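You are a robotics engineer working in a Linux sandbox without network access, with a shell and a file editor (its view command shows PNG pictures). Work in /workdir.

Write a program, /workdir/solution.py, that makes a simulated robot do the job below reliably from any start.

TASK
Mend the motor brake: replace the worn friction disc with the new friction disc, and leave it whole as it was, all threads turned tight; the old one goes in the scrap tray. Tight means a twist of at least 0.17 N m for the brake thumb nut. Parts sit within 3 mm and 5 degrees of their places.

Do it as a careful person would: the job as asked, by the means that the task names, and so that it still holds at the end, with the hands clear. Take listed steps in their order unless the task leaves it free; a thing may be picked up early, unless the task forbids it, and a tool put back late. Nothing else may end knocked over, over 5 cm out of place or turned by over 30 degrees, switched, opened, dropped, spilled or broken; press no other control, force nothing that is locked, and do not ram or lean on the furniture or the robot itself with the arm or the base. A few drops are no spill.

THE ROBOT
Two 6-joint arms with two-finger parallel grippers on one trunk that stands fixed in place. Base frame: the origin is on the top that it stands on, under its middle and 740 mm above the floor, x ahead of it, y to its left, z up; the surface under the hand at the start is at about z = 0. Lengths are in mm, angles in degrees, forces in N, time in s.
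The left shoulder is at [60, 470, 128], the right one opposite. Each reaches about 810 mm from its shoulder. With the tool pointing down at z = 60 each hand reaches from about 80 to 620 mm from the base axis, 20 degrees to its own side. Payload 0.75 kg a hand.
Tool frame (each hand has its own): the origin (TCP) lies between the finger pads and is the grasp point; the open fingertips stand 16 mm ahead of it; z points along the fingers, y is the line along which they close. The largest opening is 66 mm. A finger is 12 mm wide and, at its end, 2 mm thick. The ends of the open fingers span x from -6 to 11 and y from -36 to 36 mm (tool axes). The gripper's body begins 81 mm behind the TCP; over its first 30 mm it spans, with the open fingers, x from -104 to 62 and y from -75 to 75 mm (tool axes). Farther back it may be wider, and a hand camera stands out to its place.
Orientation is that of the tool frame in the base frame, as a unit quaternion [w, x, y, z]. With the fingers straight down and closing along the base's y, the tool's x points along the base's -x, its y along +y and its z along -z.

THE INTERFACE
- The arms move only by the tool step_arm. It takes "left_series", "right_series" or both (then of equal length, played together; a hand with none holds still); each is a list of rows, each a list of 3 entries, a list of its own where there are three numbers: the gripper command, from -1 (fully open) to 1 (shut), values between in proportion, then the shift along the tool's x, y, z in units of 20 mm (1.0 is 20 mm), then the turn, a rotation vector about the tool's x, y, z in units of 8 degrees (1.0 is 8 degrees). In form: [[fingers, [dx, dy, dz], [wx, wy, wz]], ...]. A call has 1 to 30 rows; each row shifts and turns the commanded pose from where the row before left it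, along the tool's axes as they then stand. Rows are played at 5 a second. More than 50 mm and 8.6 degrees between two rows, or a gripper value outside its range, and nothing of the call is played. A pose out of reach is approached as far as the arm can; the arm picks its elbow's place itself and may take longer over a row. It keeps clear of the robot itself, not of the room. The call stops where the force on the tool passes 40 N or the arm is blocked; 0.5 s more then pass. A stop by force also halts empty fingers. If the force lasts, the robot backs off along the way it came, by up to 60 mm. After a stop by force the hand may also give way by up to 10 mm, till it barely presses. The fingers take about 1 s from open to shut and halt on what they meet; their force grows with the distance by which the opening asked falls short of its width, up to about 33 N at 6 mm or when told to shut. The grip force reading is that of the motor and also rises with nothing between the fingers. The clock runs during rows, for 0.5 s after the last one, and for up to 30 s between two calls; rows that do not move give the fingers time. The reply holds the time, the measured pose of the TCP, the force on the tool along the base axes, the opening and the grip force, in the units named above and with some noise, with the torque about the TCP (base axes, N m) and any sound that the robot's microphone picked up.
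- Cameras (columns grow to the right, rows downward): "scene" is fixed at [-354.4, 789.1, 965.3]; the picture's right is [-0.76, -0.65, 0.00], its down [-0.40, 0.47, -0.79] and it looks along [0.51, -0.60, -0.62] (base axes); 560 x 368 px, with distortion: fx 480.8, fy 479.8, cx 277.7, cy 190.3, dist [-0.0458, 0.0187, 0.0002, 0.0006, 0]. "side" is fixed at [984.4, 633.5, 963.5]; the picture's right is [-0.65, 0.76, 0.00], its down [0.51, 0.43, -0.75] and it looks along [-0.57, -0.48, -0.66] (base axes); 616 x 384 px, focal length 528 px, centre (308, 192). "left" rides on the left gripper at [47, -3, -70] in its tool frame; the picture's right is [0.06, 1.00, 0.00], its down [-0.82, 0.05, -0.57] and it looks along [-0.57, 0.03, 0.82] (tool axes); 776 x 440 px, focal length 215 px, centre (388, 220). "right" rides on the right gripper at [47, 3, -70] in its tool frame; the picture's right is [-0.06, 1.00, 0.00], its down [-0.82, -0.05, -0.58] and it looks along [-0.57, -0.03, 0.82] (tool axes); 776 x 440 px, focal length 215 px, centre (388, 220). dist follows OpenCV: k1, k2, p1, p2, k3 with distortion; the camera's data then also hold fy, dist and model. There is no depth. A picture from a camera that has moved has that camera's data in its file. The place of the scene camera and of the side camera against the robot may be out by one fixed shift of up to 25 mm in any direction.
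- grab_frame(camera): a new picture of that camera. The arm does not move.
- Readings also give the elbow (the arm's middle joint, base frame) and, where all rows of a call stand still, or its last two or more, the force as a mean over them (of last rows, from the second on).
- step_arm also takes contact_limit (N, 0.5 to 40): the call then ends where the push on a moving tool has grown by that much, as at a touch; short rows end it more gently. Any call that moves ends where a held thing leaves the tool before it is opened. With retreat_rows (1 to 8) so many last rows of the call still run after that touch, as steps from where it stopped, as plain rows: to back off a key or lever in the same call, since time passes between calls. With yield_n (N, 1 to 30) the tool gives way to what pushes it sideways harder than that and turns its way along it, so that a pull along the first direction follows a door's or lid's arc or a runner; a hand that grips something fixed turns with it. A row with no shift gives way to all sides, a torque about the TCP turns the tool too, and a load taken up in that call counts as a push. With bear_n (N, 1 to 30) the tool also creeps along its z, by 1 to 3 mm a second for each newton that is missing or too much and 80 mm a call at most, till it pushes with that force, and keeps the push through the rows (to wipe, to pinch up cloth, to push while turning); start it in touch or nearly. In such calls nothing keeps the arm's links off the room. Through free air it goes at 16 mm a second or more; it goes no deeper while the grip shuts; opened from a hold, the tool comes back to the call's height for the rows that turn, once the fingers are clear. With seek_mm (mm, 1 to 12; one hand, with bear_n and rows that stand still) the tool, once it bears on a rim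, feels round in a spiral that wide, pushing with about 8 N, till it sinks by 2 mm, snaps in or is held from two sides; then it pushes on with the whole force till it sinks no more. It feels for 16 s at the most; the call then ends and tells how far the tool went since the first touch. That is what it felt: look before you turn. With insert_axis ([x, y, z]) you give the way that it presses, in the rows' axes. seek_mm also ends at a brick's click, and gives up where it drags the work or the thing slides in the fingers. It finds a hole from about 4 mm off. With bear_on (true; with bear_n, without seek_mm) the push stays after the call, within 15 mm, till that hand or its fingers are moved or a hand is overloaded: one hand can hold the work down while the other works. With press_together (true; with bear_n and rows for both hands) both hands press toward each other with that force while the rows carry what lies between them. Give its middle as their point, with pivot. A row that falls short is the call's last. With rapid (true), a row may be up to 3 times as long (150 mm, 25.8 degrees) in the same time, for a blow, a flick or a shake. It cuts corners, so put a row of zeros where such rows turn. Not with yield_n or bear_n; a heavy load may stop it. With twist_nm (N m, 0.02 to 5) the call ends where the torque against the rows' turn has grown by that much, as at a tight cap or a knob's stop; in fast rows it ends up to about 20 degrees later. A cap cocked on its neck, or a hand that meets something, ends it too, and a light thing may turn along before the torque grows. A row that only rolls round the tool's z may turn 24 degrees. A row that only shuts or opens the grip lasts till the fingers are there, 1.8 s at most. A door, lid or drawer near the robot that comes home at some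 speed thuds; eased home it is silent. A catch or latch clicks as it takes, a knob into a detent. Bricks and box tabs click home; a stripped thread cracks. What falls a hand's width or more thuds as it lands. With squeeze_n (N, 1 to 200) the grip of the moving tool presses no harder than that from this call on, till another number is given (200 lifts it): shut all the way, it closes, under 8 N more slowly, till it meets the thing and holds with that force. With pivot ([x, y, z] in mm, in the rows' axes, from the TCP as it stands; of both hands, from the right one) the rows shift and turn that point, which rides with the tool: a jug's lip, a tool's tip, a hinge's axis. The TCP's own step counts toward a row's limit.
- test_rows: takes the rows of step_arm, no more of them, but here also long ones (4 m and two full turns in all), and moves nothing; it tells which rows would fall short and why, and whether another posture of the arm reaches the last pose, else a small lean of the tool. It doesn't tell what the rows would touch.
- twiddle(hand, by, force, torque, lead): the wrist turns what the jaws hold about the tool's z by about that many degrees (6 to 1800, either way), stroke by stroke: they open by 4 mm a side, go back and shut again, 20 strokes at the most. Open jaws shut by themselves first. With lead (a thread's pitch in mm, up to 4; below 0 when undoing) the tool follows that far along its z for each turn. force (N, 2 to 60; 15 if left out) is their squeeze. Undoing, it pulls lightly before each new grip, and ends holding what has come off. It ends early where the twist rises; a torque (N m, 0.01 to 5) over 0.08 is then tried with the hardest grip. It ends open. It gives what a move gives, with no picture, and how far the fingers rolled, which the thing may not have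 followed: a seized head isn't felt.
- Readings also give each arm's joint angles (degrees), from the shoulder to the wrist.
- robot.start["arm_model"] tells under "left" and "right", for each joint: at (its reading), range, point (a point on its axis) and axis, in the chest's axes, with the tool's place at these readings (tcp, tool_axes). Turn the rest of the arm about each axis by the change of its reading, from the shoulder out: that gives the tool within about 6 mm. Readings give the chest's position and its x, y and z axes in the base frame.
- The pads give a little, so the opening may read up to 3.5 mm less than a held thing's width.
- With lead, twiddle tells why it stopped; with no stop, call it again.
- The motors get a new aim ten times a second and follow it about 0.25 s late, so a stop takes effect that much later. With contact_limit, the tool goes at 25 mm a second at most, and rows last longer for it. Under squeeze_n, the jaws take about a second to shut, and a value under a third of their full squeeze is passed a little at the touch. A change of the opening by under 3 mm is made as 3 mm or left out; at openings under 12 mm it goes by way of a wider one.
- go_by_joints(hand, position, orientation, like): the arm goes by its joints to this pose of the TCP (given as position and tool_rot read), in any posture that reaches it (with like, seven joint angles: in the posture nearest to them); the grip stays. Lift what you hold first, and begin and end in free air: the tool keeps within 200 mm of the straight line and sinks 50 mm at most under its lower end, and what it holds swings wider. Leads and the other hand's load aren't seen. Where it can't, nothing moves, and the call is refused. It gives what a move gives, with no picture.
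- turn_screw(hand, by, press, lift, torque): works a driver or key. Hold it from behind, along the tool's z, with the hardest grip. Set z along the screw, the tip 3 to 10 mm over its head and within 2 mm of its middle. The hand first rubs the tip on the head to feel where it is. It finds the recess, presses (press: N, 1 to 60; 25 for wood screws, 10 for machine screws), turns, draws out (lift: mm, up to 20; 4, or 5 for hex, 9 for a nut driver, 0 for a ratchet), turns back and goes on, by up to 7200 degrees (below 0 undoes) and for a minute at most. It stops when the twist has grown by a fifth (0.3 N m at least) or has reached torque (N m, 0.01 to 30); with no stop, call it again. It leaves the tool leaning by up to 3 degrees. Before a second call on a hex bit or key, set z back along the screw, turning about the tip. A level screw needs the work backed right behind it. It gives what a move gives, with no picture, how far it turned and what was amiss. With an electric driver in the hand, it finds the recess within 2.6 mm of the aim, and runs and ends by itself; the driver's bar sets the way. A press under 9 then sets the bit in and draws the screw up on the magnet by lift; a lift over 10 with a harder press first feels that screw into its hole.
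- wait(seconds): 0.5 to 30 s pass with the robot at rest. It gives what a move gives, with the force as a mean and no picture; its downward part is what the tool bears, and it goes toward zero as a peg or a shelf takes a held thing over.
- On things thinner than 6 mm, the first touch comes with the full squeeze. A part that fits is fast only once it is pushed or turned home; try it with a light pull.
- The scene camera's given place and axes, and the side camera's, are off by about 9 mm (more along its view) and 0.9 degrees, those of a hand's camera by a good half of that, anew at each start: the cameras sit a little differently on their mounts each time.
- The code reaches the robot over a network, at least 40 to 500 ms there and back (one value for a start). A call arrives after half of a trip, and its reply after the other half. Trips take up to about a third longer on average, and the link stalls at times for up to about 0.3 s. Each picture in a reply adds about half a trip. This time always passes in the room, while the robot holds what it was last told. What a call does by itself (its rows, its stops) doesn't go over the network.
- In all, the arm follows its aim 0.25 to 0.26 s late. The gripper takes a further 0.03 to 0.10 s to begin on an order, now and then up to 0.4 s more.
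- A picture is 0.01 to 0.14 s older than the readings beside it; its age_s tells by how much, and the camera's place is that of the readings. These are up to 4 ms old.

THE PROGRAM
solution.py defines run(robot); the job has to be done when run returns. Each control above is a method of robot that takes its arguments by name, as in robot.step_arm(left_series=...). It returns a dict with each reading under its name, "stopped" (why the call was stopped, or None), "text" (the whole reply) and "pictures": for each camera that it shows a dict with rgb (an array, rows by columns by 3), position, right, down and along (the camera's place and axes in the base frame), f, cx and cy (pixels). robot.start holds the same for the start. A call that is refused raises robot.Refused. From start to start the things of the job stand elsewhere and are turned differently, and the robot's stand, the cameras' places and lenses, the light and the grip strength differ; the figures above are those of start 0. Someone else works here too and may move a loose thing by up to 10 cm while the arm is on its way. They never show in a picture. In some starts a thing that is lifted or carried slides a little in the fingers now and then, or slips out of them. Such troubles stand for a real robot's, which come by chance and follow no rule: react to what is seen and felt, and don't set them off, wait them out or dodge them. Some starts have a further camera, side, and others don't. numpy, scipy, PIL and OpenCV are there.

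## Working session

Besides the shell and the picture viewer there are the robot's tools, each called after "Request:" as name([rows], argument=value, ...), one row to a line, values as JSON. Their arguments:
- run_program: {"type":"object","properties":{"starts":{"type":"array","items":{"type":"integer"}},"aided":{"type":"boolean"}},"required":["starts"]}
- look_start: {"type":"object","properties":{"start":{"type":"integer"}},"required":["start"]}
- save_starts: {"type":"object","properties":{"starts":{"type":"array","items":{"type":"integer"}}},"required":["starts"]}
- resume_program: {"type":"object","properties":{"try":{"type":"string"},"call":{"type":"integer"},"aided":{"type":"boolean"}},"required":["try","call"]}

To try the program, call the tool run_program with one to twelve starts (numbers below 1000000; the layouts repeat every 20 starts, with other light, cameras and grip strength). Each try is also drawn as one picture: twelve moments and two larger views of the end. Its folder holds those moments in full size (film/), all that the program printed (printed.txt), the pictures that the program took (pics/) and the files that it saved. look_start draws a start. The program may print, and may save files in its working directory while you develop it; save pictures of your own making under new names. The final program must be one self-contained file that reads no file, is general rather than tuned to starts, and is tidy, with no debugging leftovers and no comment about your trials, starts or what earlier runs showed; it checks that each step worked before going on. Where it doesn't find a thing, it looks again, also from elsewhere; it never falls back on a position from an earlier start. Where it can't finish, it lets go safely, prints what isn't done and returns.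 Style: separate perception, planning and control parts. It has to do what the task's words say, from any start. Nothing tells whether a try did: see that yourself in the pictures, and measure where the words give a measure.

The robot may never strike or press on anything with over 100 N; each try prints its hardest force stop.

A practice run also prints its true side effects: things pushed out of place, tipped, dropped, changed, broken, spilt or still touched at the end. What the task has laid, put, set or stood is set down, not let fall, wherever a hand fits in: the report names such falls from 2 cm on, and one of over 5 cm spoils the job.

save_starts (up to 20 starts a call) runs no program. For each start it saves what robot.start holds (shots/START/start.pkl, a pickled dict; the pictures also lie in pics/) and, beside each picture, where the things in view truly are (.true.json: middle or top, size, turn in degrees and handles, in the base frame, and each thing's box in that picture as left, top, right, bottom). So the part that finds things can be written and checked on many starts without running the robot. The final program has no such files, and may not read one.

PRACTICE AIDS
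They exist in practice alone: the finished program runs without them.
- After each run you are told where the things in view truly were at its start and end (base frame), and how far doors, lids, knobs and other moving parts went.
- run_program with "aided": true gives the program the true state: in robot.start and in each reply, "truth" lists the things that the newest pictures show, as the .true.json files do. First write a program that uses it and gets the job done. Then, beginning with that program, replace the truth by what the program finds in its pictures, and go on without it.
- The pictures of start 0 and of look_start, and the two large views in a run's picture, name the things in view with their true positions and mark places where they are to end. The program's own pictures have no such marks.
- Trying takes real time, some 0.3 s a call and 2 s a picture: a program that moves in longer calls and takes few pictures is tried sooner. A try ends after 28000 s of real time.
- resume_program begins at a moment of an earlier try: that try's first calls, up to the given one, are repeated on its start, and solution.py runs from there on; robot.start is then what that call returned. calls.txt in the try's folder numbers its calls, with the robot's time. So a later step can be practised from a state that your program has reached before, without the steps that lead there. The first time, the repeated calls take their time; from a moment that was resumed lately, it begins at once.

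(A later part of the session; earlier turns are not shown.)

```bash
cd /workdir && ls && wc -l src/*.py solution.py && cat fin.py && cat mk.sh
```

```text
__pycache__
an1.py
an2.py
an3.py
an4.py
an5.py
ba1.py
ba2.pkl
ba2.py
ba3.py
base_lib.py
ctl.py
ed.py
ev.sh
exp1.py
exp2.py
exp3.py
exp4.py
exp5.py
exp6.py
exp7.py
fin.py
fing.pkl
fing.py
kin.py
lib.py
mk.sh
mo.py
mont.py
old
pics
res.py
runs
shots
sm.sh
solution.py
src
st.py
start0
t_arm.py
t_bias.py
t_fan.py
t_fan2.py
t_fan3.py
t_find.py
t_gone.py
t_held.py
t_held2.py
t_hid.py
t_leaf.py
t_lean.py
t_lie.py
t_lie2.py
t_low.py
t_map.py
t_mount.py
t_nut.py
t_nut2.py
t_nut3.py
t_onb.py
t_slips.py
v
vis.py
   137 src/a_geom.py
   184 src/b_models.py
   228 src/c_scene.py
   260 src/c_see.py
   185 src/d_plan.py
   204 src/e_ctl.py
   561 src/f_job.py
    41 src/x_drop.py
    17 src/x_id.py
    21 src/x_nut.py
    15 src/x_res.py
    49 src/z_dev.py
  1732 solution.py
  3634 total
import re,ast,py_compile
src=''.join(open('src/'+f).read().rstrip('\n')+'\n\n\n' for f in 'a_geom.py b_models.py c_see.py c_scene.py d_plan.py e_ctl.py f_job.py'.split())
src=''.join(l for l in src.splitlines(True) if not l.rstrip().endswith('#DEV')).rstrip('\n')+'\n'
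src=re.sub(r'\n{4,}','\n\n\n',src)
open('solution.py','w').write(src);py_compile.compile('solution.py',doraise=True)
tree=ast.parse(src)
names=[n.id for n in ast.walk(tree) if isinstance(n,ast.Name) and isinstance(n.ctx,ast.Load)]+[n.attr for n in ast.walk(tree) if isinstance(n,ast.Attribute) and isinstance(n.ctx,ast.Load)]
for n in ast.walk(tree):
    if isinstance(n,(ast.FunctionDef,ast.ClassDef)) and n.name not in names and n.name not in('run','__init__'):print('unused',n.name)
    if isinstance(n,ast.Attribute) and isinstance(n.ctx,ast.Store) and n.attr not in names:print('unused attr',n.attr)
    if isinstance(n,ast.FunctionDef):
        used={m.id for m in ast.walk(n) if isinstance(m,ast.Name) and isinstance(m.ctx,ast.Load)}
        for v in {m.id for m in ast.walk(n) if isinstance(m,ast.Name) and isinstance(m.ctx,ast.Store)}|{a.arg for a in n.args.args}:
            if v not in used and v not in('_','self'):print('unused local',n.name,v)
for n in tree.body:
    if isinstance(n,ast.Assign):
        for m in ast.walk(n):
            if isinstance(m,ast.Name) and isinstance(m.ctx,ast.Store) and m.id not in names:print('unused global',m.id)
for w in('note(','show(','mark(','DEV','truth','open('):
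    for i,l in enumerate(src.splitlines()):
        if re.search(r'(?<![\w.])'+re.escape(w),l) and 'def open' not in l:print('left',i+1,l)
print(len(src.splitlines()),'lines; longest',max(map(len,src.splitlines())),'; over 120:',sum(len(l)>120 for l in src.splitlines()))
#!/bin/bash
cd /workdir/src; cat a_geom.py b_models.py c_see.py c_scene.py d_plan.py e_ctl.py f_job.py z_dev.py $@ > ../solution.py; cd ..; python3 -m py_compile solution.py
```

```bash
cd /workdir && sed -n 1,620p solution.py
```

```text
"""Replace the friction disc of a motor brake with a two-armed robot.

The fan, both thumb nuts, the magnet and the armature are taken off and laid on
free table; the worn disc goes into the scrap tray, and everything is built up
again on the new disc.  All aiming is done by fitting edge models of the brake
and its parts to the pictures of the hand cameras.

Lengths are in mm, angles in degrees, forces in N, torques in N m; a pose is a
4 x 4 matrix.
"""
from dataclasses import dataclass, field

import cv2
import numpy as np
from numpy.linalg import inv, norm
from scipy.spatial.transform import Rotation


class Trouble(Exception):
    """A step did not work."""


# ---------------------------------------------------------------------------
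# Geometry
# ---------------------------------------------------------------------------

def frame(position, rotation=np.eye(3)):
    pose = np.eye(4)
    pose[:3, :3], pose[:3, 3] = rotation, position
    return pose


def twist(step):
    """The pose for a shift and a rotation vector, given as six numbers."""
    return frame(step[:3], Rotation.from_rotvec(step[3:], degrees=True).as_matrix())


def untwist(pose):
    return np.r_[pose[:3, 3], Rotation.from_matrix(pose[:3, :3]).as_rotvec(degrees=True)]


def upright(x=0., y=0., z=0., yaw=0.):
    return twist(np.array([x, y, z, 0, 0, yaw], float))


def raised(pose, height):
    return upright(z=height) @ pose


def apply(pose, points):
    return points @ pose[:3, :3].T + pose[:3, 3]


def gap(pose, goal):
    """Shift and turn from a pose to a goal, along the base axes."""
    return np.r_[goal[:3, 3] - pose[:3, 3], untwist(goal @ inv(pose))[3:]]


def between(start, goal, share):
    return start @ twist(share * untwist(inv(start) @ goal))


def bearing(vector):
    return np.degrees(np.arctan2(vector[1], vector[0]))


def yaw_of(pose):
    return bearing(pose[:2, 0])


def lean_of(pose):
    return np.degrees(np.arccos(np.clip(pose[2, 2], -1, 1)))


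def wrap(angle, period=360.):
    return (angle + period / 2) % period - period / 2


def levelled(pose, pivot=0.):
    """A pose made upright about the point that lies `pivot` along its z."""
    return upright(*pose[:3, 3] + pivot * (pose[:3, 2] - (0, 0, 1)), yaw_of(pose))


def grid(*axes):
    return np.stack(np.meshgrid(*axes, indexing="ij"), -1).reshape(-1, len(axes))


def span(reach, step):
    return np.arange(-(reach // step), reach // step + 1) * step


def spread(*sigmas):
    return np.diag(np.square(sigmas, dtype=float))


class Chain:
    """Kinematics of one arm, from the model that the robot gives."""

    MOVING = [0, 1, 3, 4, 5, 6]

    def __init__(self, start, hand):
        model = start["arm_model"][hand]
        chest = np.array(start["chest position"])
        self.home, self.limits, points, axes = (
            np.array(model[key])[self.MOVING] for key in ("at", "range", "point", "axis"))
        self.points = points + chest
        self.axes = axes / norm(axes, axis=1, keepdims=True)
        self.tool = frame(chest + model["tcp"], Rotation.from_matrix(np.transpose(model["tool_axes"])).as_matrix())
        self.shoulder = self.points[1]

    def forward(self, joints):
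        """The tool's pose, and its change for each degree of each joint."""
        turns = Rotation.from_rotvec(self.axes * (joints - self.home)[:, None], degrees=True).as_matrix()
        pose, axes, points = np.eye(4), [], []
        for turn, axis, point in zip(turns, self.axes, self.points):
            axes.append(pose[:3, :3] @ axis)
            points.append(apply(pose, point))
            pose = pose @ frame(point - turn @ point, turn)
        pose = pose @ self.tool
        return pose, np.c_[np.radians(np.cross(axes, pose[:3, 3] - points)), axes].T

    def pose(self, joints):
        return self.forward(joints)[0]

    def inverse(self, goal, joints, shoulder=True):
        """Joint angles for a pose; without the shoulder, position goes before orientation."""
        weights = np.array([1, 1, 1, .3, .3, .3])
        for _ in range(30):
            pose, jacobian = self.forward(joints)
            jacobian = jacobian * weights[:, None] * (1, shoulder, 1, 1, 1, 1)
            step = np.linalg.solve(jacobian.T @ jacobian + 1e-6 * np.eye(6), jacobian.T @ (gap(pose, goal) * weights))
            joints = joints + step * min(1, 15 / (abs(step).max() + 1e-9))
            if abs(step).max() < 1e-3:
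                break
        return joints


# ---------------------------------------------------------------------------
# Shapes of the brake, its parts and the fingers
# ---------------------------------------------------------------------------

class Solid:
    """An upright convex prism.

    `shows` names the edges that can be seen on it: the front and rear halves
    of its top rim (f, r), its bottom rim (b) and its sides (s).  `shade` is 1
    or -1 where it is always lighter or darker than what surrounds it.  With no
    height it is a mark on another solid and hides nothing.
    """

    def __init__(self, corners, bottom, top, shows="fr", shade=0, samples=1):
        self.corners, self.bottom, self.top = np.array(corners, float), bottom, top
        self.shows, self.shade = shows, shade
        self.sides = np.roll(self.corners, -1, 0) - self.corners
        self.along = self.sides / norm(self.sides, axis=1, keepdims=True)
        self.outward = np.c_[self.along[:, 1], -self.along[:, 0]]
        self.offsets = (self.outward * self.corners).sum(1)
        self.shares = (np.arange(samples) + .5) / samples

    def moved(self, pose, visible=True):
        corners, lift = self.corners @ pose[:2, :2].T + pose[:2, 3], pose[2, 3]
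        return Solid(corners, self.bottom + lift, self.top + lift, self.shows * visible, self.shade, len(self.shares))

    def edges(self, eye):
        """Rows of point, direction and shade; the solid lies left of the direction."""
        front = self.outward @ eye[:2] > self.offsets
        rows = [np.zeros((0, 7))]
        for key, sides, height in (("f", front, self.top), ("r", ~front, self.top), ("b", front, self.bottom + .1)):
            if key in self.shows:
                for share in self.shares:
                    points = (self.corners + share * self.sides)[sides]
                    ones = np.ones(len(points))
                    rows.append(np.c_[points, height * ones, self.along[sides], 0 * ones, self.shade * ones])
        if "s" in self.shows:
            heights = np.arange(self.bottom + 2, self.top - 1, 4)
            for index in np.flatnonzero(front != np.roll(front, 1)):
                way = -1 if front[index] else 1
                rows += [[[*self.corners[index], z, 0, 0, way, self.shade]] for z in heights]
        return np.vstack(rows)

    def hides(self, eye, points):
        if self.top == self.bottom:
            return np.zeros(len(points), bool)
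        normals = np.vstack([np.c_[self.outward, 0 * self.offsets], [[0, 0, 1], [0, 0, -1]]])
        offsets = np.r_[self.offsets - .2, self.top + .05, -self.bottom]
        rates = (points - eye) @ normals.T + 1e-12
        crossings = (offsets - normals @ eye) / rates
        enters = np.where(rates < 0, crossings, -np.inf).max(1)
        leaves = np.where(rates > 0, crossings, np.inf).min(1)
        return (enters < leaves) & (enters < 1) & (leaves > 0)


def polygon(inradius, count, x=0, y=0):
    angles = (np.arange(count) + .5) * 2 * np.pi / count
    return inradius / np.cos(np.pi / count) * np.c_[np.cos(angles), np.sin(angles)] + (x, y)


def cylinder(radius, bottom, top, shows="fr", shade=0, x=0, y=0):
    return Solid(polygon(radius, int(12 + radius), x, y), bottom, top, shows, shade)


def circle(radius, height, shade=0, y=0):
    return cylinder(radius, height + .1, height + .1, shade=shade, y=y)


def block(xs, ys, bottom, top, shows="fr", samples=4):
    (x0, x1), (y0, y1) = sorted(xs), sorted(ys)
    return Solid([(x0, y0), (x1, y0), (x1, y1), (x0, y1)], bottom, top, shows, samples=samples)


def ears(radius, neck, hole, height, shade):
    return [solid for side in (1, -1) for solid in (
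        cylinder(radius, 0, height, y=side * STUD_Y), circle(hole, height, shade, side * STUD_Y),
        block((-neck, neck), (side * 26, side * 36), 0, height))]


STUD_Y, STUD_TOP, SLEEVE_TOP, HUB_TOP, SHAFT_TOP, TRAY_FLOOR = 41., 114., 76., 68., 140., 5.

BRAKE = [
    block((-80, 80), (-80, 80), 0, 7.5, "rb", 24), cylinder(66, 7.5, 16, "rb"), cylinder(52, 16, 44, ""),
    cylinder(55, 44, 52), block((50, 72), (-20, 20), 20, 44), block((-58, -50), (-20, 20), 18, 40, ""),
    cylinder(25, 55, 58), Solid(polygon(9, 6), 58, 66, ""),
    cylinder(7, 66, 121.5, "s"), cylinder(5.9, 121.5, SHAFT_TOP - 1, "rs"), circle(4.8, SHAFT_TOP),
    *(solid for i, j in grid((1, -1), (1, -1)) for solid in (
        cylinder(5.9, 7.5, 8.5, "fr", 1, 68.3 * i, 68.3 * j), cylinder(4.4, 8.5, 12, "", 0, 68.3 * i, 68.3 * j),
        cylinder(4.6, 16, 17, "fr", 1, 41.6 * i, 41.6 * j), cylinder(3.4, 17, 20, "", 0, 41.6 * i, 41.6 * j))),
    *(solid for y in (STUD_Y, -STUD_Y) for solid in (
        cylinder(4.7, 52, SLEEVE_TOP - .7, "rs", y=y), cylinder(3, SLEEVE_TOP - .7, STUD_TOP - .9, "fr", y=y)))]

FAN = [cylinder(52, 0, 3, "rb", 1), cylinder(13, 3, 31, "r"),
       *(Solid([(34, -1), (51, -1), (51, 1), (34, 1)], 3, 15, shade=1).moved(upright(yaw=18 + 36 * k)) for k in range(10))]
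NUT = [cylinder(11.92, 3.3, 14), circle(3.25, 14, -1), cylinder(7, 0, 3.3, "")]
FALLEN_NUT = [cylinder(11.8, 3.3, 14, "frs"), circle(3.1, 14), circle(11.8, 3.1), cylinder(7, 0, 3.3, ""),
              circle(6.8, -.2), circle(3.4, -.2)]
MAGNET = [cylinder(29, 0, 26), circle(24, 26, -1), circle(14, 26, 1), circle(9, 26), *ears(8.5, 6.5, 3.6, 26, 0)]
ARMATURE = [cylinder(29, 0, 8), circle(12.1, 8), *ears(9.5, 7.1, 5.3, 8, 0)]
DISC = [cylinder(26, 0, 9), circle(15.2, 9), Solid(polygon(9.3, 6), 9.1, 9.1, samples=5)]
TRAY = [block((-60, 60), (-80, 80), 35, 35, samples=14)]
TRAY_WALLS = [wall for side in (1, -1) for wall in (
    block((55 * side, 60 * side), (-80, 80), 0, 35), block((-60, 60), (75 * side, 80 * side), 0, 35))]
TRUNK = [cylinder(60, 0, 400), *(cylinder(radius, 0, top, x=60, y=y) for y in (470, -470) for radius, top in ((110, 30), (75, 400)))]

# A nut's pose over the table for each angle by which it may have tipped.
LIES = {angle: twist(np.array([0, 0, {0: 8.6, 180: 5.4}.get(angle, 12), angle, 0, 0.])) @ upright(z=-8.6)
        for angle in (0, 180, 90, -90, 45, -45, 135, -135)}

# Straight edges of the +y finger when fully open, in the tool frame: ends, samples, shade.
FINGER_EDGES = [
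    ((6.06, 32.98, 16.73), (0.24, 32.85, 16.40), 6, 1), ((-2.32, 33.12, 14.28), (-24.53, 39.28, -48.02), 30, 1),
    ((8.33, 35.94, 15.24), (16.15, 53.19, -23.56), 20, -1), ((10.83, 39.85, -43.19), (18.33, 40.96, -51.18), 10, 1),
    ((9.46, 39.72, -41.20), (8.21, 38.99, -34.50), 8, -1), ((16.31, 40.85, -54.58), (6.08, 40.76, -54.63), 10, 1)]
FINGER_HULLS = [
    [(8, 33, 16.5), (-1.7, 32.9, 16.5), (8, 35.5, 16.5), (-1.7, 35.5, 16.5), (-28, 40, -58), (10, 38, -43),
     (17, 57, -34), (19, 62, -45), (-28, 60, -58)],
    [(10, 38, -38), (17, 57, -34), (24, 38, -46), (24, 76, -46), (26, 38, -56), (26, 76, -56), (-40, 38, -66),
     (-40, 76, -66), (22, 38, -66), (22, 76, -66)]]
# Points on the outside of that finger, and on the hand's body.
FINGER_POINTS = np.vstack([np.linspace(first, last, 7) for first, last in (
    ((8, 35.5, 16), (19, 62, -45)), ((-2, 35.5, 16), (-28, 60, -58)), ((24, 76, -46), (-40, 76, -66)))])
BODY_POINTS = np.vstack([grid(np.linspace(-104, 62, 15), np.linspace(-75, 75, 14), (-81,)),
                         grid(span(60, 30), span(50, 50), (-140, -200))])
OPEN = 66.
PINCH = np.array([1.5, 0, 12])   # where the pads hold a part, in the tool frame
# Twists about that point by which a part may have slipped.
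SLIDES = np.array([amount * np.eye(6)[axis]
                   for axis, amounts in ((0, (-4, 4)), (2, (-3, 3, 6)), (4, (-12, 12))) for amount in amounts])
SPINS = np.outer((-16, -8, 8, 16), np.eye(6)[5])
# Twists by which a part may be lodged askew on the brake.
SKEWS = np.c_[np.zeros((9, 3)), grid((-18, 0, 18), (0,), (-15, 0, 15))]


@dataclass(eq=False)
class Part:
    """A loose part.  Its frame lies in the middle of its underside."""

    name: str
    solids: list
    seat: np.ndarray     # its pose in the assembled brake
    width: float         # where it is gripped
    pinch: float         # height of that grip
    period: float        # turn after which it fits again; 0 if it is round
    colour: str
    tint: tuple          # radius and height of a ring on it that shows that colour
    edges: tuple = ()    # heights of the edges that its bores pass on the way to the seat
    weight: float = .5
    place: str = "brake"   # or "hand", "table", "tray", "lost"
    lift: float = 0.       # over its seat, while it is on the brake
    skew: np.ndarray = field(default_factory=upright)   # how it is lodged there
    pose: np.ndarray = None
    tipped: int = 0        # which of the LIES it has
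    misses: list = field(default_factory=list)   # places where it was thought to lie, and could not be taken

    def lose(self):
        """Give up the place where the part was thought to lie."""
        self.place = "lost"
        self.misses.append(self.pose[:2, 3])

    def doubt_at(self, pose):
        return .15 * sum(norm(pose[:2, 3] - place) < 20 for place in self.misses)

    def rise(self, lean):
        """The height of the part's middle where it leans with its rim on the table."""
        return self.radius * np.sin(np.radians(lean))

    @property
    def height(self):
        return max(solid.top for solid in self.solids)

    @property
    def radius(self):
        return max(norm(solid.corners, axis=1).max() for solid in self.solids)

    @property
    def opening(self):
        return min(OPEN, self.width + 14)

    @property
    def ring(self):
        return np.c_[polygon(self.tint[0], 24), np.full(24, self.tint[1])]


# ---------------------------------------------------------------------------
# Perception
# ---------------------------------------------------------------------------

TABLE_COLOUR = np.array([100., 121., 137.])
COLOURS = {
    "table": lambda r, g, b: (b > 1.22 * r) & (g > 1.1 * r) & (b > 1.04 * g) & (b > 40),
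    "green": lambda r, g, b: (g > 1.3 * r) & (g > 1.12 * b) & (g > 20),
    "red": lambda r, g, b: (r > 1.7 * g) & (r > 1.7 * b) & (r > 40),
    "yellow": lambda r, g, b: (r > 1.2 * b) & (g > 1.08 * b) & (.85 * g < r) & (r < 1.7 * g) & (r > 25),
    "white": lambda r, g, b: (np.minimum(r, b) > 110) & (b < 1.15 * r) & (r < 1.25 * b),
    "grey": lambda r, g, b: (b < 1.24 * r) & (r < 1.2 * b) & (g < 1.16 * r),
    "dark": lambda r, g, b: (np.maximum(g, b) < 130) & (b < 1.2 * r + 5) & (r < 1.6 * g + 5),
}
REACHES = (5, 4, 3, 3, 2, 2)   # pixels within which edges are sought, in each round of a fit
CELL = 4.
MAP_X, MAP_Y = np.arange(-60, 560, CELL), np.arange(-560, 560, CELL)
CELLS, MAP_SHAPE = grid(MAP_X, MAP_Y), (len(MAP_X), len(MAP_Y))


def cell_of(points):
    """Row and column on the table's map of the cells under these points."""
    cells = np.rint((points[..., :2] - CELLS[0]) / CELL).astype(int)
    return tuple(np.moveaxis(np.clip(cells, 0, np.subtract(MAP_SHAPE, 1)), -1, 0))


@dataclass
class Fit:
    pose: np.ndarray         # of the shape, in the camera's frame
    covariance: np.ndarray   # of a twist of that pose
    quality: float           # share of the edge points that lie on an edge of the picture


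def best_of(fits):
    return max(fits, key=lambda fit: fit.quality)


class Picture:
    """One picture of a hand camera, and the fitting of shapes to it."""

    def __init__(self, shot, gains=(1, 1, 1)):
        self.image = cv2.GaussianBlur((shot["rgb"] * gains).astype(np.float32), (0, 0), .6)
        self.focal, self.centre = shot["f"], np.array([shot["cx"], shot["cy"]]) - .5
        self.size = np.array(self.image.shape[1::-1])
        self.blind = np.zeros(self.image.shape[:2], np.uint8)

    def project(self, points):
        return points[..., :2] / np.maximum(points[..., 2:], 1) * self.focal + self.centre

    def sample(self, image, pixels):
        pixels = pixels.astype(np.float32)
        return cv2.remap(image, pixels[..., 0], pixels[..., 1], cv2.INTER_CUBIC, borderMode=cv2.BORDER_REPLICATE)

    def lookup(self, image, pixels):
        columns, rows = np.moveaxis(np.clip(np.rint(pixels), 0, self.size - 1).astype(int), -1, 0)
        return image[rows, columns]

    def clear(self, pixels):
        return ((pixels > 3) & (pixels < self.size - 4)).all(-1) & (self.lookup(self.blind, pixels) == 0)

    def coloured(self, name):
        return COLOURS[name](*np.moveaxis(cv2.GaussianBlur(self.image, (0, 0), 1), -1, 0))

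    def blank(self, corners, margin=3):
        """Ignore what lies behind a convex thing with these corners in the camera's frame."""
        hull = cv2.convexHull(np.rint(self.project(corners)).astype(np.int32))
        cv2.fillConvexPoly(self.blind, hull, 1)
        cv2.polylines(self.blind, [hull], True, 1, 2 * margin)

    def blank_fingers(self, mount, opening):
        for side in (1, -1):
            for hull in FINGER_HULLS:
                self.blank(apply(inv(mount), (np.array(hull) + (0, (opening - OPEN) / 2, 0)) * (1, side, 1)), 2)

    def blank_solids(self, solids, pose):
        for solid in solids:
            self.blank(apply(pose, np.array([(*xy, z) for xy in solid.corners for z in (solid.bottom, solid.top)])))

    def edges(self, solids, pose):
        """The edge points of a shape that nothing hides."""
        eye = inv(pose)[:3, 3]
        rows = np.vstack([solid.edges(eye) for solid in solids])
        for solid in solids:
            rows = rows[~solid.hides(eye, rows[:, :3])]
        return rows

    def trace(self, rows, pose, shifts=np.zeros(3)):
        """Pixels of edge points, and the normals that point out of the shape there."""
        points = apply(pose, rows[:, :3] + shifts)
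        pixels = self.project(points)
        along = self.project(points + .01 * rows[:, 3:6] @ pose[:3, :3].T) - pixels
        along /= norm(along, axis=-1, keepdims=True) + 1e-12
        return pixels, np.stack([-along[..., 1], along[..., 0]], -1)

    def scores(self, rows, pose, shifts, blur=1.):
        """How well the edge points lie on edges of the picture after each of these shifts."""
        image = np.log(cv2.GaussianBlur(self.image, (0, 0), blur) + 30)
        slopes = np.stack([cv2.Sobel(image, -1, 1, 0), cv2.Sobel(image, -1, 0, 1)], -1) * blur / 8
        result = []
        for chunk in np.array_split(shifts, 1 + len(shifts) * len(rows) // 200000):
            pixels, normals = self.trace(rows, pose, chunk[:, None])
            slope = self.lookup(slopes, pixels)
            across = np.einsum("...cd,...d->...c", slope, normals)
            power, total = (across ** 2).sum(-1), (slope ** 2).sum((-1, -2))
            score = (2 * power * (rows[:, 6] * across.sum(-1) <= 0) - total) / (total + .04 ** 2)
            clear = self.clear(pixels)
            result.append((score * clear).sum(1) / np.maximum(clear.sum(1), .6 * len(rows)))
        return np.concatenate(result)

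    def nearest_edges(self, pixels, normals, shades, reach):
        """Distance along each normal to the likeliest edge, and that edge's contrast."""
        steps = np.arange(-reach - 1, reach + 1.01, .25)
        line = pixels[:, None] + steps[:, None] * normals[:, None]
        profile = sum(self.sample(self.image, line + k * normals[:, None, ::-1] * (-1, 1)) for k in (-1, 0, 1)) / 3
        slope, steps = profile[:, 4:] - profile[:, :-4], steps[2:-2]
        contrast = norm(slope, axis=2) * (shades[:, None] * slope.sum(2) <= 0)
        before, here, after = contrast[:, :-2], contrast[:, 1:-1], contrast[:, 2:]
        merit = (here >= before) * (here > after) * here / (here + 40) * np.exp(-1.4 * (steps[1:-1] / reach) ** 2)
        best = np.arange(len(merit)), merit.argmax(1)
        bend = np.minimum(before - 2 * here + after, -1e-6)[best]
        distance = steps[1:-1][best[1]] + .25 * np.clip(.5 * (before - after)[best] / bend, -1, 1)
        return distance, here[best] * (merit[best] > 0)

    def fit(self, shape, pose, covariance, reaches=REACHES, start=None):
        """Fit a shape (solids, or fixed edge rows) that is expected at `pose` within `covariance`."""
        expected, prior = pose, inv(covariance)
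        pose = pose if start is None else start
        for reach in reaches:
            rows = self.edges(shape, pose) if isinstance(shape, list) else shape
            pixels, normals = self.trace(rows, pose)
            clear = self.clear(pixels)
            if clear.sum() < 12:
                return Fit(expected, covariance, 0.)
            points, pixels, normals = rows[clear, :3], pixels[clear], normals[clear]
            distance, contrast = self.nearest_edges(pixels, normals, rows[clear, 6], reach)
            found = pixels + distance[:, None] * normals
            for _ in range(3):
                seen = apply(pose, points)
                misfit = ((self.project(seen) - found) * normals).sum(1)
                rate = np.c_[normals, -(normals * seen[:, :2]).sum(1) / seen[:, 2]] * self.focal / seen[:, 2:]
                rate = rate @ pose[:3, :3]
                jacobian = np.c_[rate, np.radians(np.cross(points, rate))]
                weights = contrast ** 2 / (contrast ** 2 + 150) / (1 + (4 * misfit / reach) ** 2) / .8 ** 2
                information = jacobian.T @ (jacobian * weights[:, None]) + prior
                pull = jacobian.T @ (weights * misfit) + prior @ untwist(inv(expected) @ pose)
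                pose = pose @ twist(-np.linalg.solve(information, pull))
        return Fit(pose, inv(information), float(np.mean((abs(misfit) < .8) & (contrast > 6))))

    def search(self, solids, pose, covariance, shifts, yaws=(0,), lie=np.eye(4)):
        """Try a shape at these level shifts and turns; return fits of the best, the best first."""
        shifts, yaws, scores = np.c_[shifts, np.zeros(len(shifts))], np.array(yaws), []
        for yaw in yaws:
            turn = upright(yaw=yaw) @ lie
            rows = self.edges(solids, pose @ turn)
            scores.append(self.scores(rows[::1 + len(rows) // 160], pose @ turn, shifts @ turn[:3, :3], 1.6))
        scores, fits = np.array(scores), []
        while len(fits) < 4 and scores.max() > -9:
            turn, shift = np.unravel_index(scores.argmax(), scores.shape)
            near = norm(shifts - shifts[shift], axis=1) < 10 * norm(pose[:3, 3]) / self.focal
            scores[np.ix_(abs(yaws - yaws[turn]) < 25, near)] = -9
            start = pose @ upright(*shifts[shift], yaws[turn]) @ lie
            fits.append(self.fit(solids, start, covariance, (7, 6, 5, 4, 3, 3, 2, 2)))
        return sorted(fits, key=lambda fit: -fit.quality)

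    def around(self, pose, reach):
        """Shifts within `reach` that are fine enough for a search at this distance."""
        steps = span(reach, 2.5 * norm(pose[:3, 3]) / self.focal)
        return grid(steps, steps)

    def share_of(self, colour, points):
        """The share of these points of the camera's frame that show a colour."""
        pixels = self.project(points)
        pixels = pixels[self.clear(pixels)]
        return self.lookup(self.coloured(colour), pixels).mean() if len(pixels) else 0.

    def map_of(self, colour, camera, height):
        """Which cells of the table's map show a colour (or, with None, anything), taken to lie at this height."""
        pixels = self.project(apply(inv(camera), np.c_[CELLS, np.full(len(CELLS), height)]))
        shown = self.clear(pixels) & (colour is None or self.lookup(self.coloured(colour), pixels))
        return shown.reshape(MAP_SHAPE)

    def white_balance(self):
        """Gains that give the table, which fills most of the view, its usual colour."""
        colours = self.image[self.blind == 0]
        bluish = colours[(colours[:, 2] > 1.08 * colours[:, 0]) & (colours[:, 2] > 50)]
        gains = TABLE_COLOUR / np.median(bluish, 0)
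        return gains / gains.mean()


def camera_pose(shot):
    axes = Rotation.from_matrix(np.transpose([shot["right"], shot["down"], shot["along"]]))
    return frame(shot["position"], axes.as_matrix())


def middle_of_patch(cells, size):
    """The middle of the densest patch of about this size on a map, or None."""
    density = cv2.GaussianBlur(cells.astype(np.float32), (0, 0), size / 3 / CELL, borderType=cv2.BORDER_CONSTANT)
    return CELLS[density.argmax()] if density.max() > .15 else None


def find_mount(picture, nominal):
    """The camera's true pose in the tool frame, from the outline of the open fingers."""
    rows = []
    for side in (1, -1):
        for first, last, count, shade in FINGER_EDGES:
            points = np.linspace(first, last, count) * (1, side, 1)
            rows += [[*point, *(points[1] - points[0]), -shade * side] for point in points]
    rows, pose = np.array(rows), inv(nominal)
    shifts = grid(span(14, 2), span(9, 1.5), span(20, 2))
    best = shifts[np.argsort(-picture.scores(rows, pose, shifts, 2.5))[:12]]
    fit = best_of(picture.fit(rows, pose, spread(8, 8, 8, .5, .5, .5), (8, 6, 4, 3, 2, 2), pose @ frame(shift))
                  for shift in best)
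    return inv(fit.pose), fit.quality


class Alignment:
    """Kalman filter for the zero errors of both arms' joints and for the brake's place."""

    ZERO_ERRORS = (.7, 1.2, 1.5, 2.5, 2.5, 2.5)
    DRIFT = np.array([.4, .6, .7, 1, 1, 1])
    SLOTS = {"left": slice(0, 6), "right": slice(6, 12)}

    def __init__(self):
        self.state = np.zeros(15)
        self.covariance = spread(*self.ZERO_ERRORS, *self.ZERO_ERRORS, 50, 50, 20)

    @property
    def brake(self):
        return upright(*self.state[12:14], 0, self.state[14])

    def offsets(self, hand):
        return self.state[self.SLOTS[hand]]

    def loosen(self, hand, degrees):
        self.covariance[self.SLOTS[hand], self.SLOTS[hand]] += spread(*self.DRIFT * degrees)

    def expect(self, arm, state=None):
        """The brake's pose in an arm's camera."""
        state = self.state if state is None else state
        camera = arm.chain.pose(arm.joints + state[self.SLOTS[arm.hand]]) @ arm.mount
        return inv(camera) @ upright(*state[12:14], 0, state[14])

    def rates(self, arm, state):
        back = inv(self.expect(arm, state))
        return np.transpose([untwist(back @ self.expect(arm, state + 1e-3 * unit)) * 1e3 for unit in np.eye(15)])

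    def doubt(self, arm):
        rates = self.rates(arm, self.state)
        return rates @ self.covariance @ rates.T + spread(.3, .3, .5, .06, .06, .06)

    def update(self, arm, fit):
        state = self.state
        for _ in range(3):
            rates = self.rates(arm, state)
            noise = fit.covariance + spread(.1, .1, .2, .03, .03, .03)
            gain = self.covariance @ rates.T @ inv(rates @ self.covariance @ rates.T + noise)
            state = self.state + gain @ (untwist(inv(self.expect(arm, state)) @ fit.pose) + rates @ (state - self.state))
        self.state, self.covariance = state, self.covariance - gain @ rates @ self.covariance


class Scene:
    """What is known of the brake, the loose parts, the tray and the free table."""

    def __init__(self):
        self.alignment = Alignment()
        self.fan = Part("fan", FAN, upright(z=122), 26, 18, 36, "white", (24, 3), (SHAFT_TOP,))
        self.nuts = [Part(f"{side} thumb nut", NUT, upright(y=y, z=102), 24, 8.5, 0, "yellow", (7.5, 14), (STUD_TOP,))
                     for side, y in (("left", STUD_Y), ("right", -STUD_Y))]
        self.magnet = Part("magnet", MAGNET, upright(z=76), 58, 14, 180, "yellow", (26.5, 26), (SHAFT_TOP, STUD_TOP), 4.5)
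        self.armature = Part("armature", ARMATURE, upright(z=67), 58, 5.5, 180, "grey", (21, 8), (STUD_TOP, SLEEVE_TOP), 1.5)
        self.worn = Part("worn disc", DISC, upright(z=58), 52, 5.5, 60, "dark", (21, 9))
        self.new = Part("new disc", DISC, upright(z=58), 52, 5.5, 60, "yellow", (21, 9), (SHAFT_TOP, HUB_TOP), place="lost")
        self.parts = [self.fan, *self.nuts, self.magnet, self.armature, self.worn, self.new]
        self.tray = None
        self.table = {hand: np.zeros(MAP_SHAPE, bool) for hand in ("left", "right")}   # cells that were last seen bare
        self.covered = np.ones(MAP_SHAPE, bool)   # cells that were never seen bare

    @property
    def brake(self):
        return self.alignment.brake

    @property
    def clear(self):
        """The height at which things pass over the brake."""
        return SHAFT_TOP + 16 + 12 * (self.fan.place == "brake")

    def clearance(self, part):
        """The height over its seat at which a part is well clear of the brake."""
        return (STUD_TOP + 18 if part in self.nuts else self.clear) - part.seat[2, 3]

    @property
    def tall(self):
        """Cells under or behind things so tall that they hide the table up to the map's far edge."""
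        covered = self.covered & (abs(CELLS - self.brake[:2, 3]).max(1) > 92).reshape(MAP_SHAPE)
        covered = cv2.morphologyEx(covered.astype(np.uint8), cv2.MORPH_OPEN, np.ones((5, 5)))
        patches = cv2.connectedComponents(covered)[1]
        return (patches > 0) & np.isin(patches, patches[-1])

    def berths(self, places):
```

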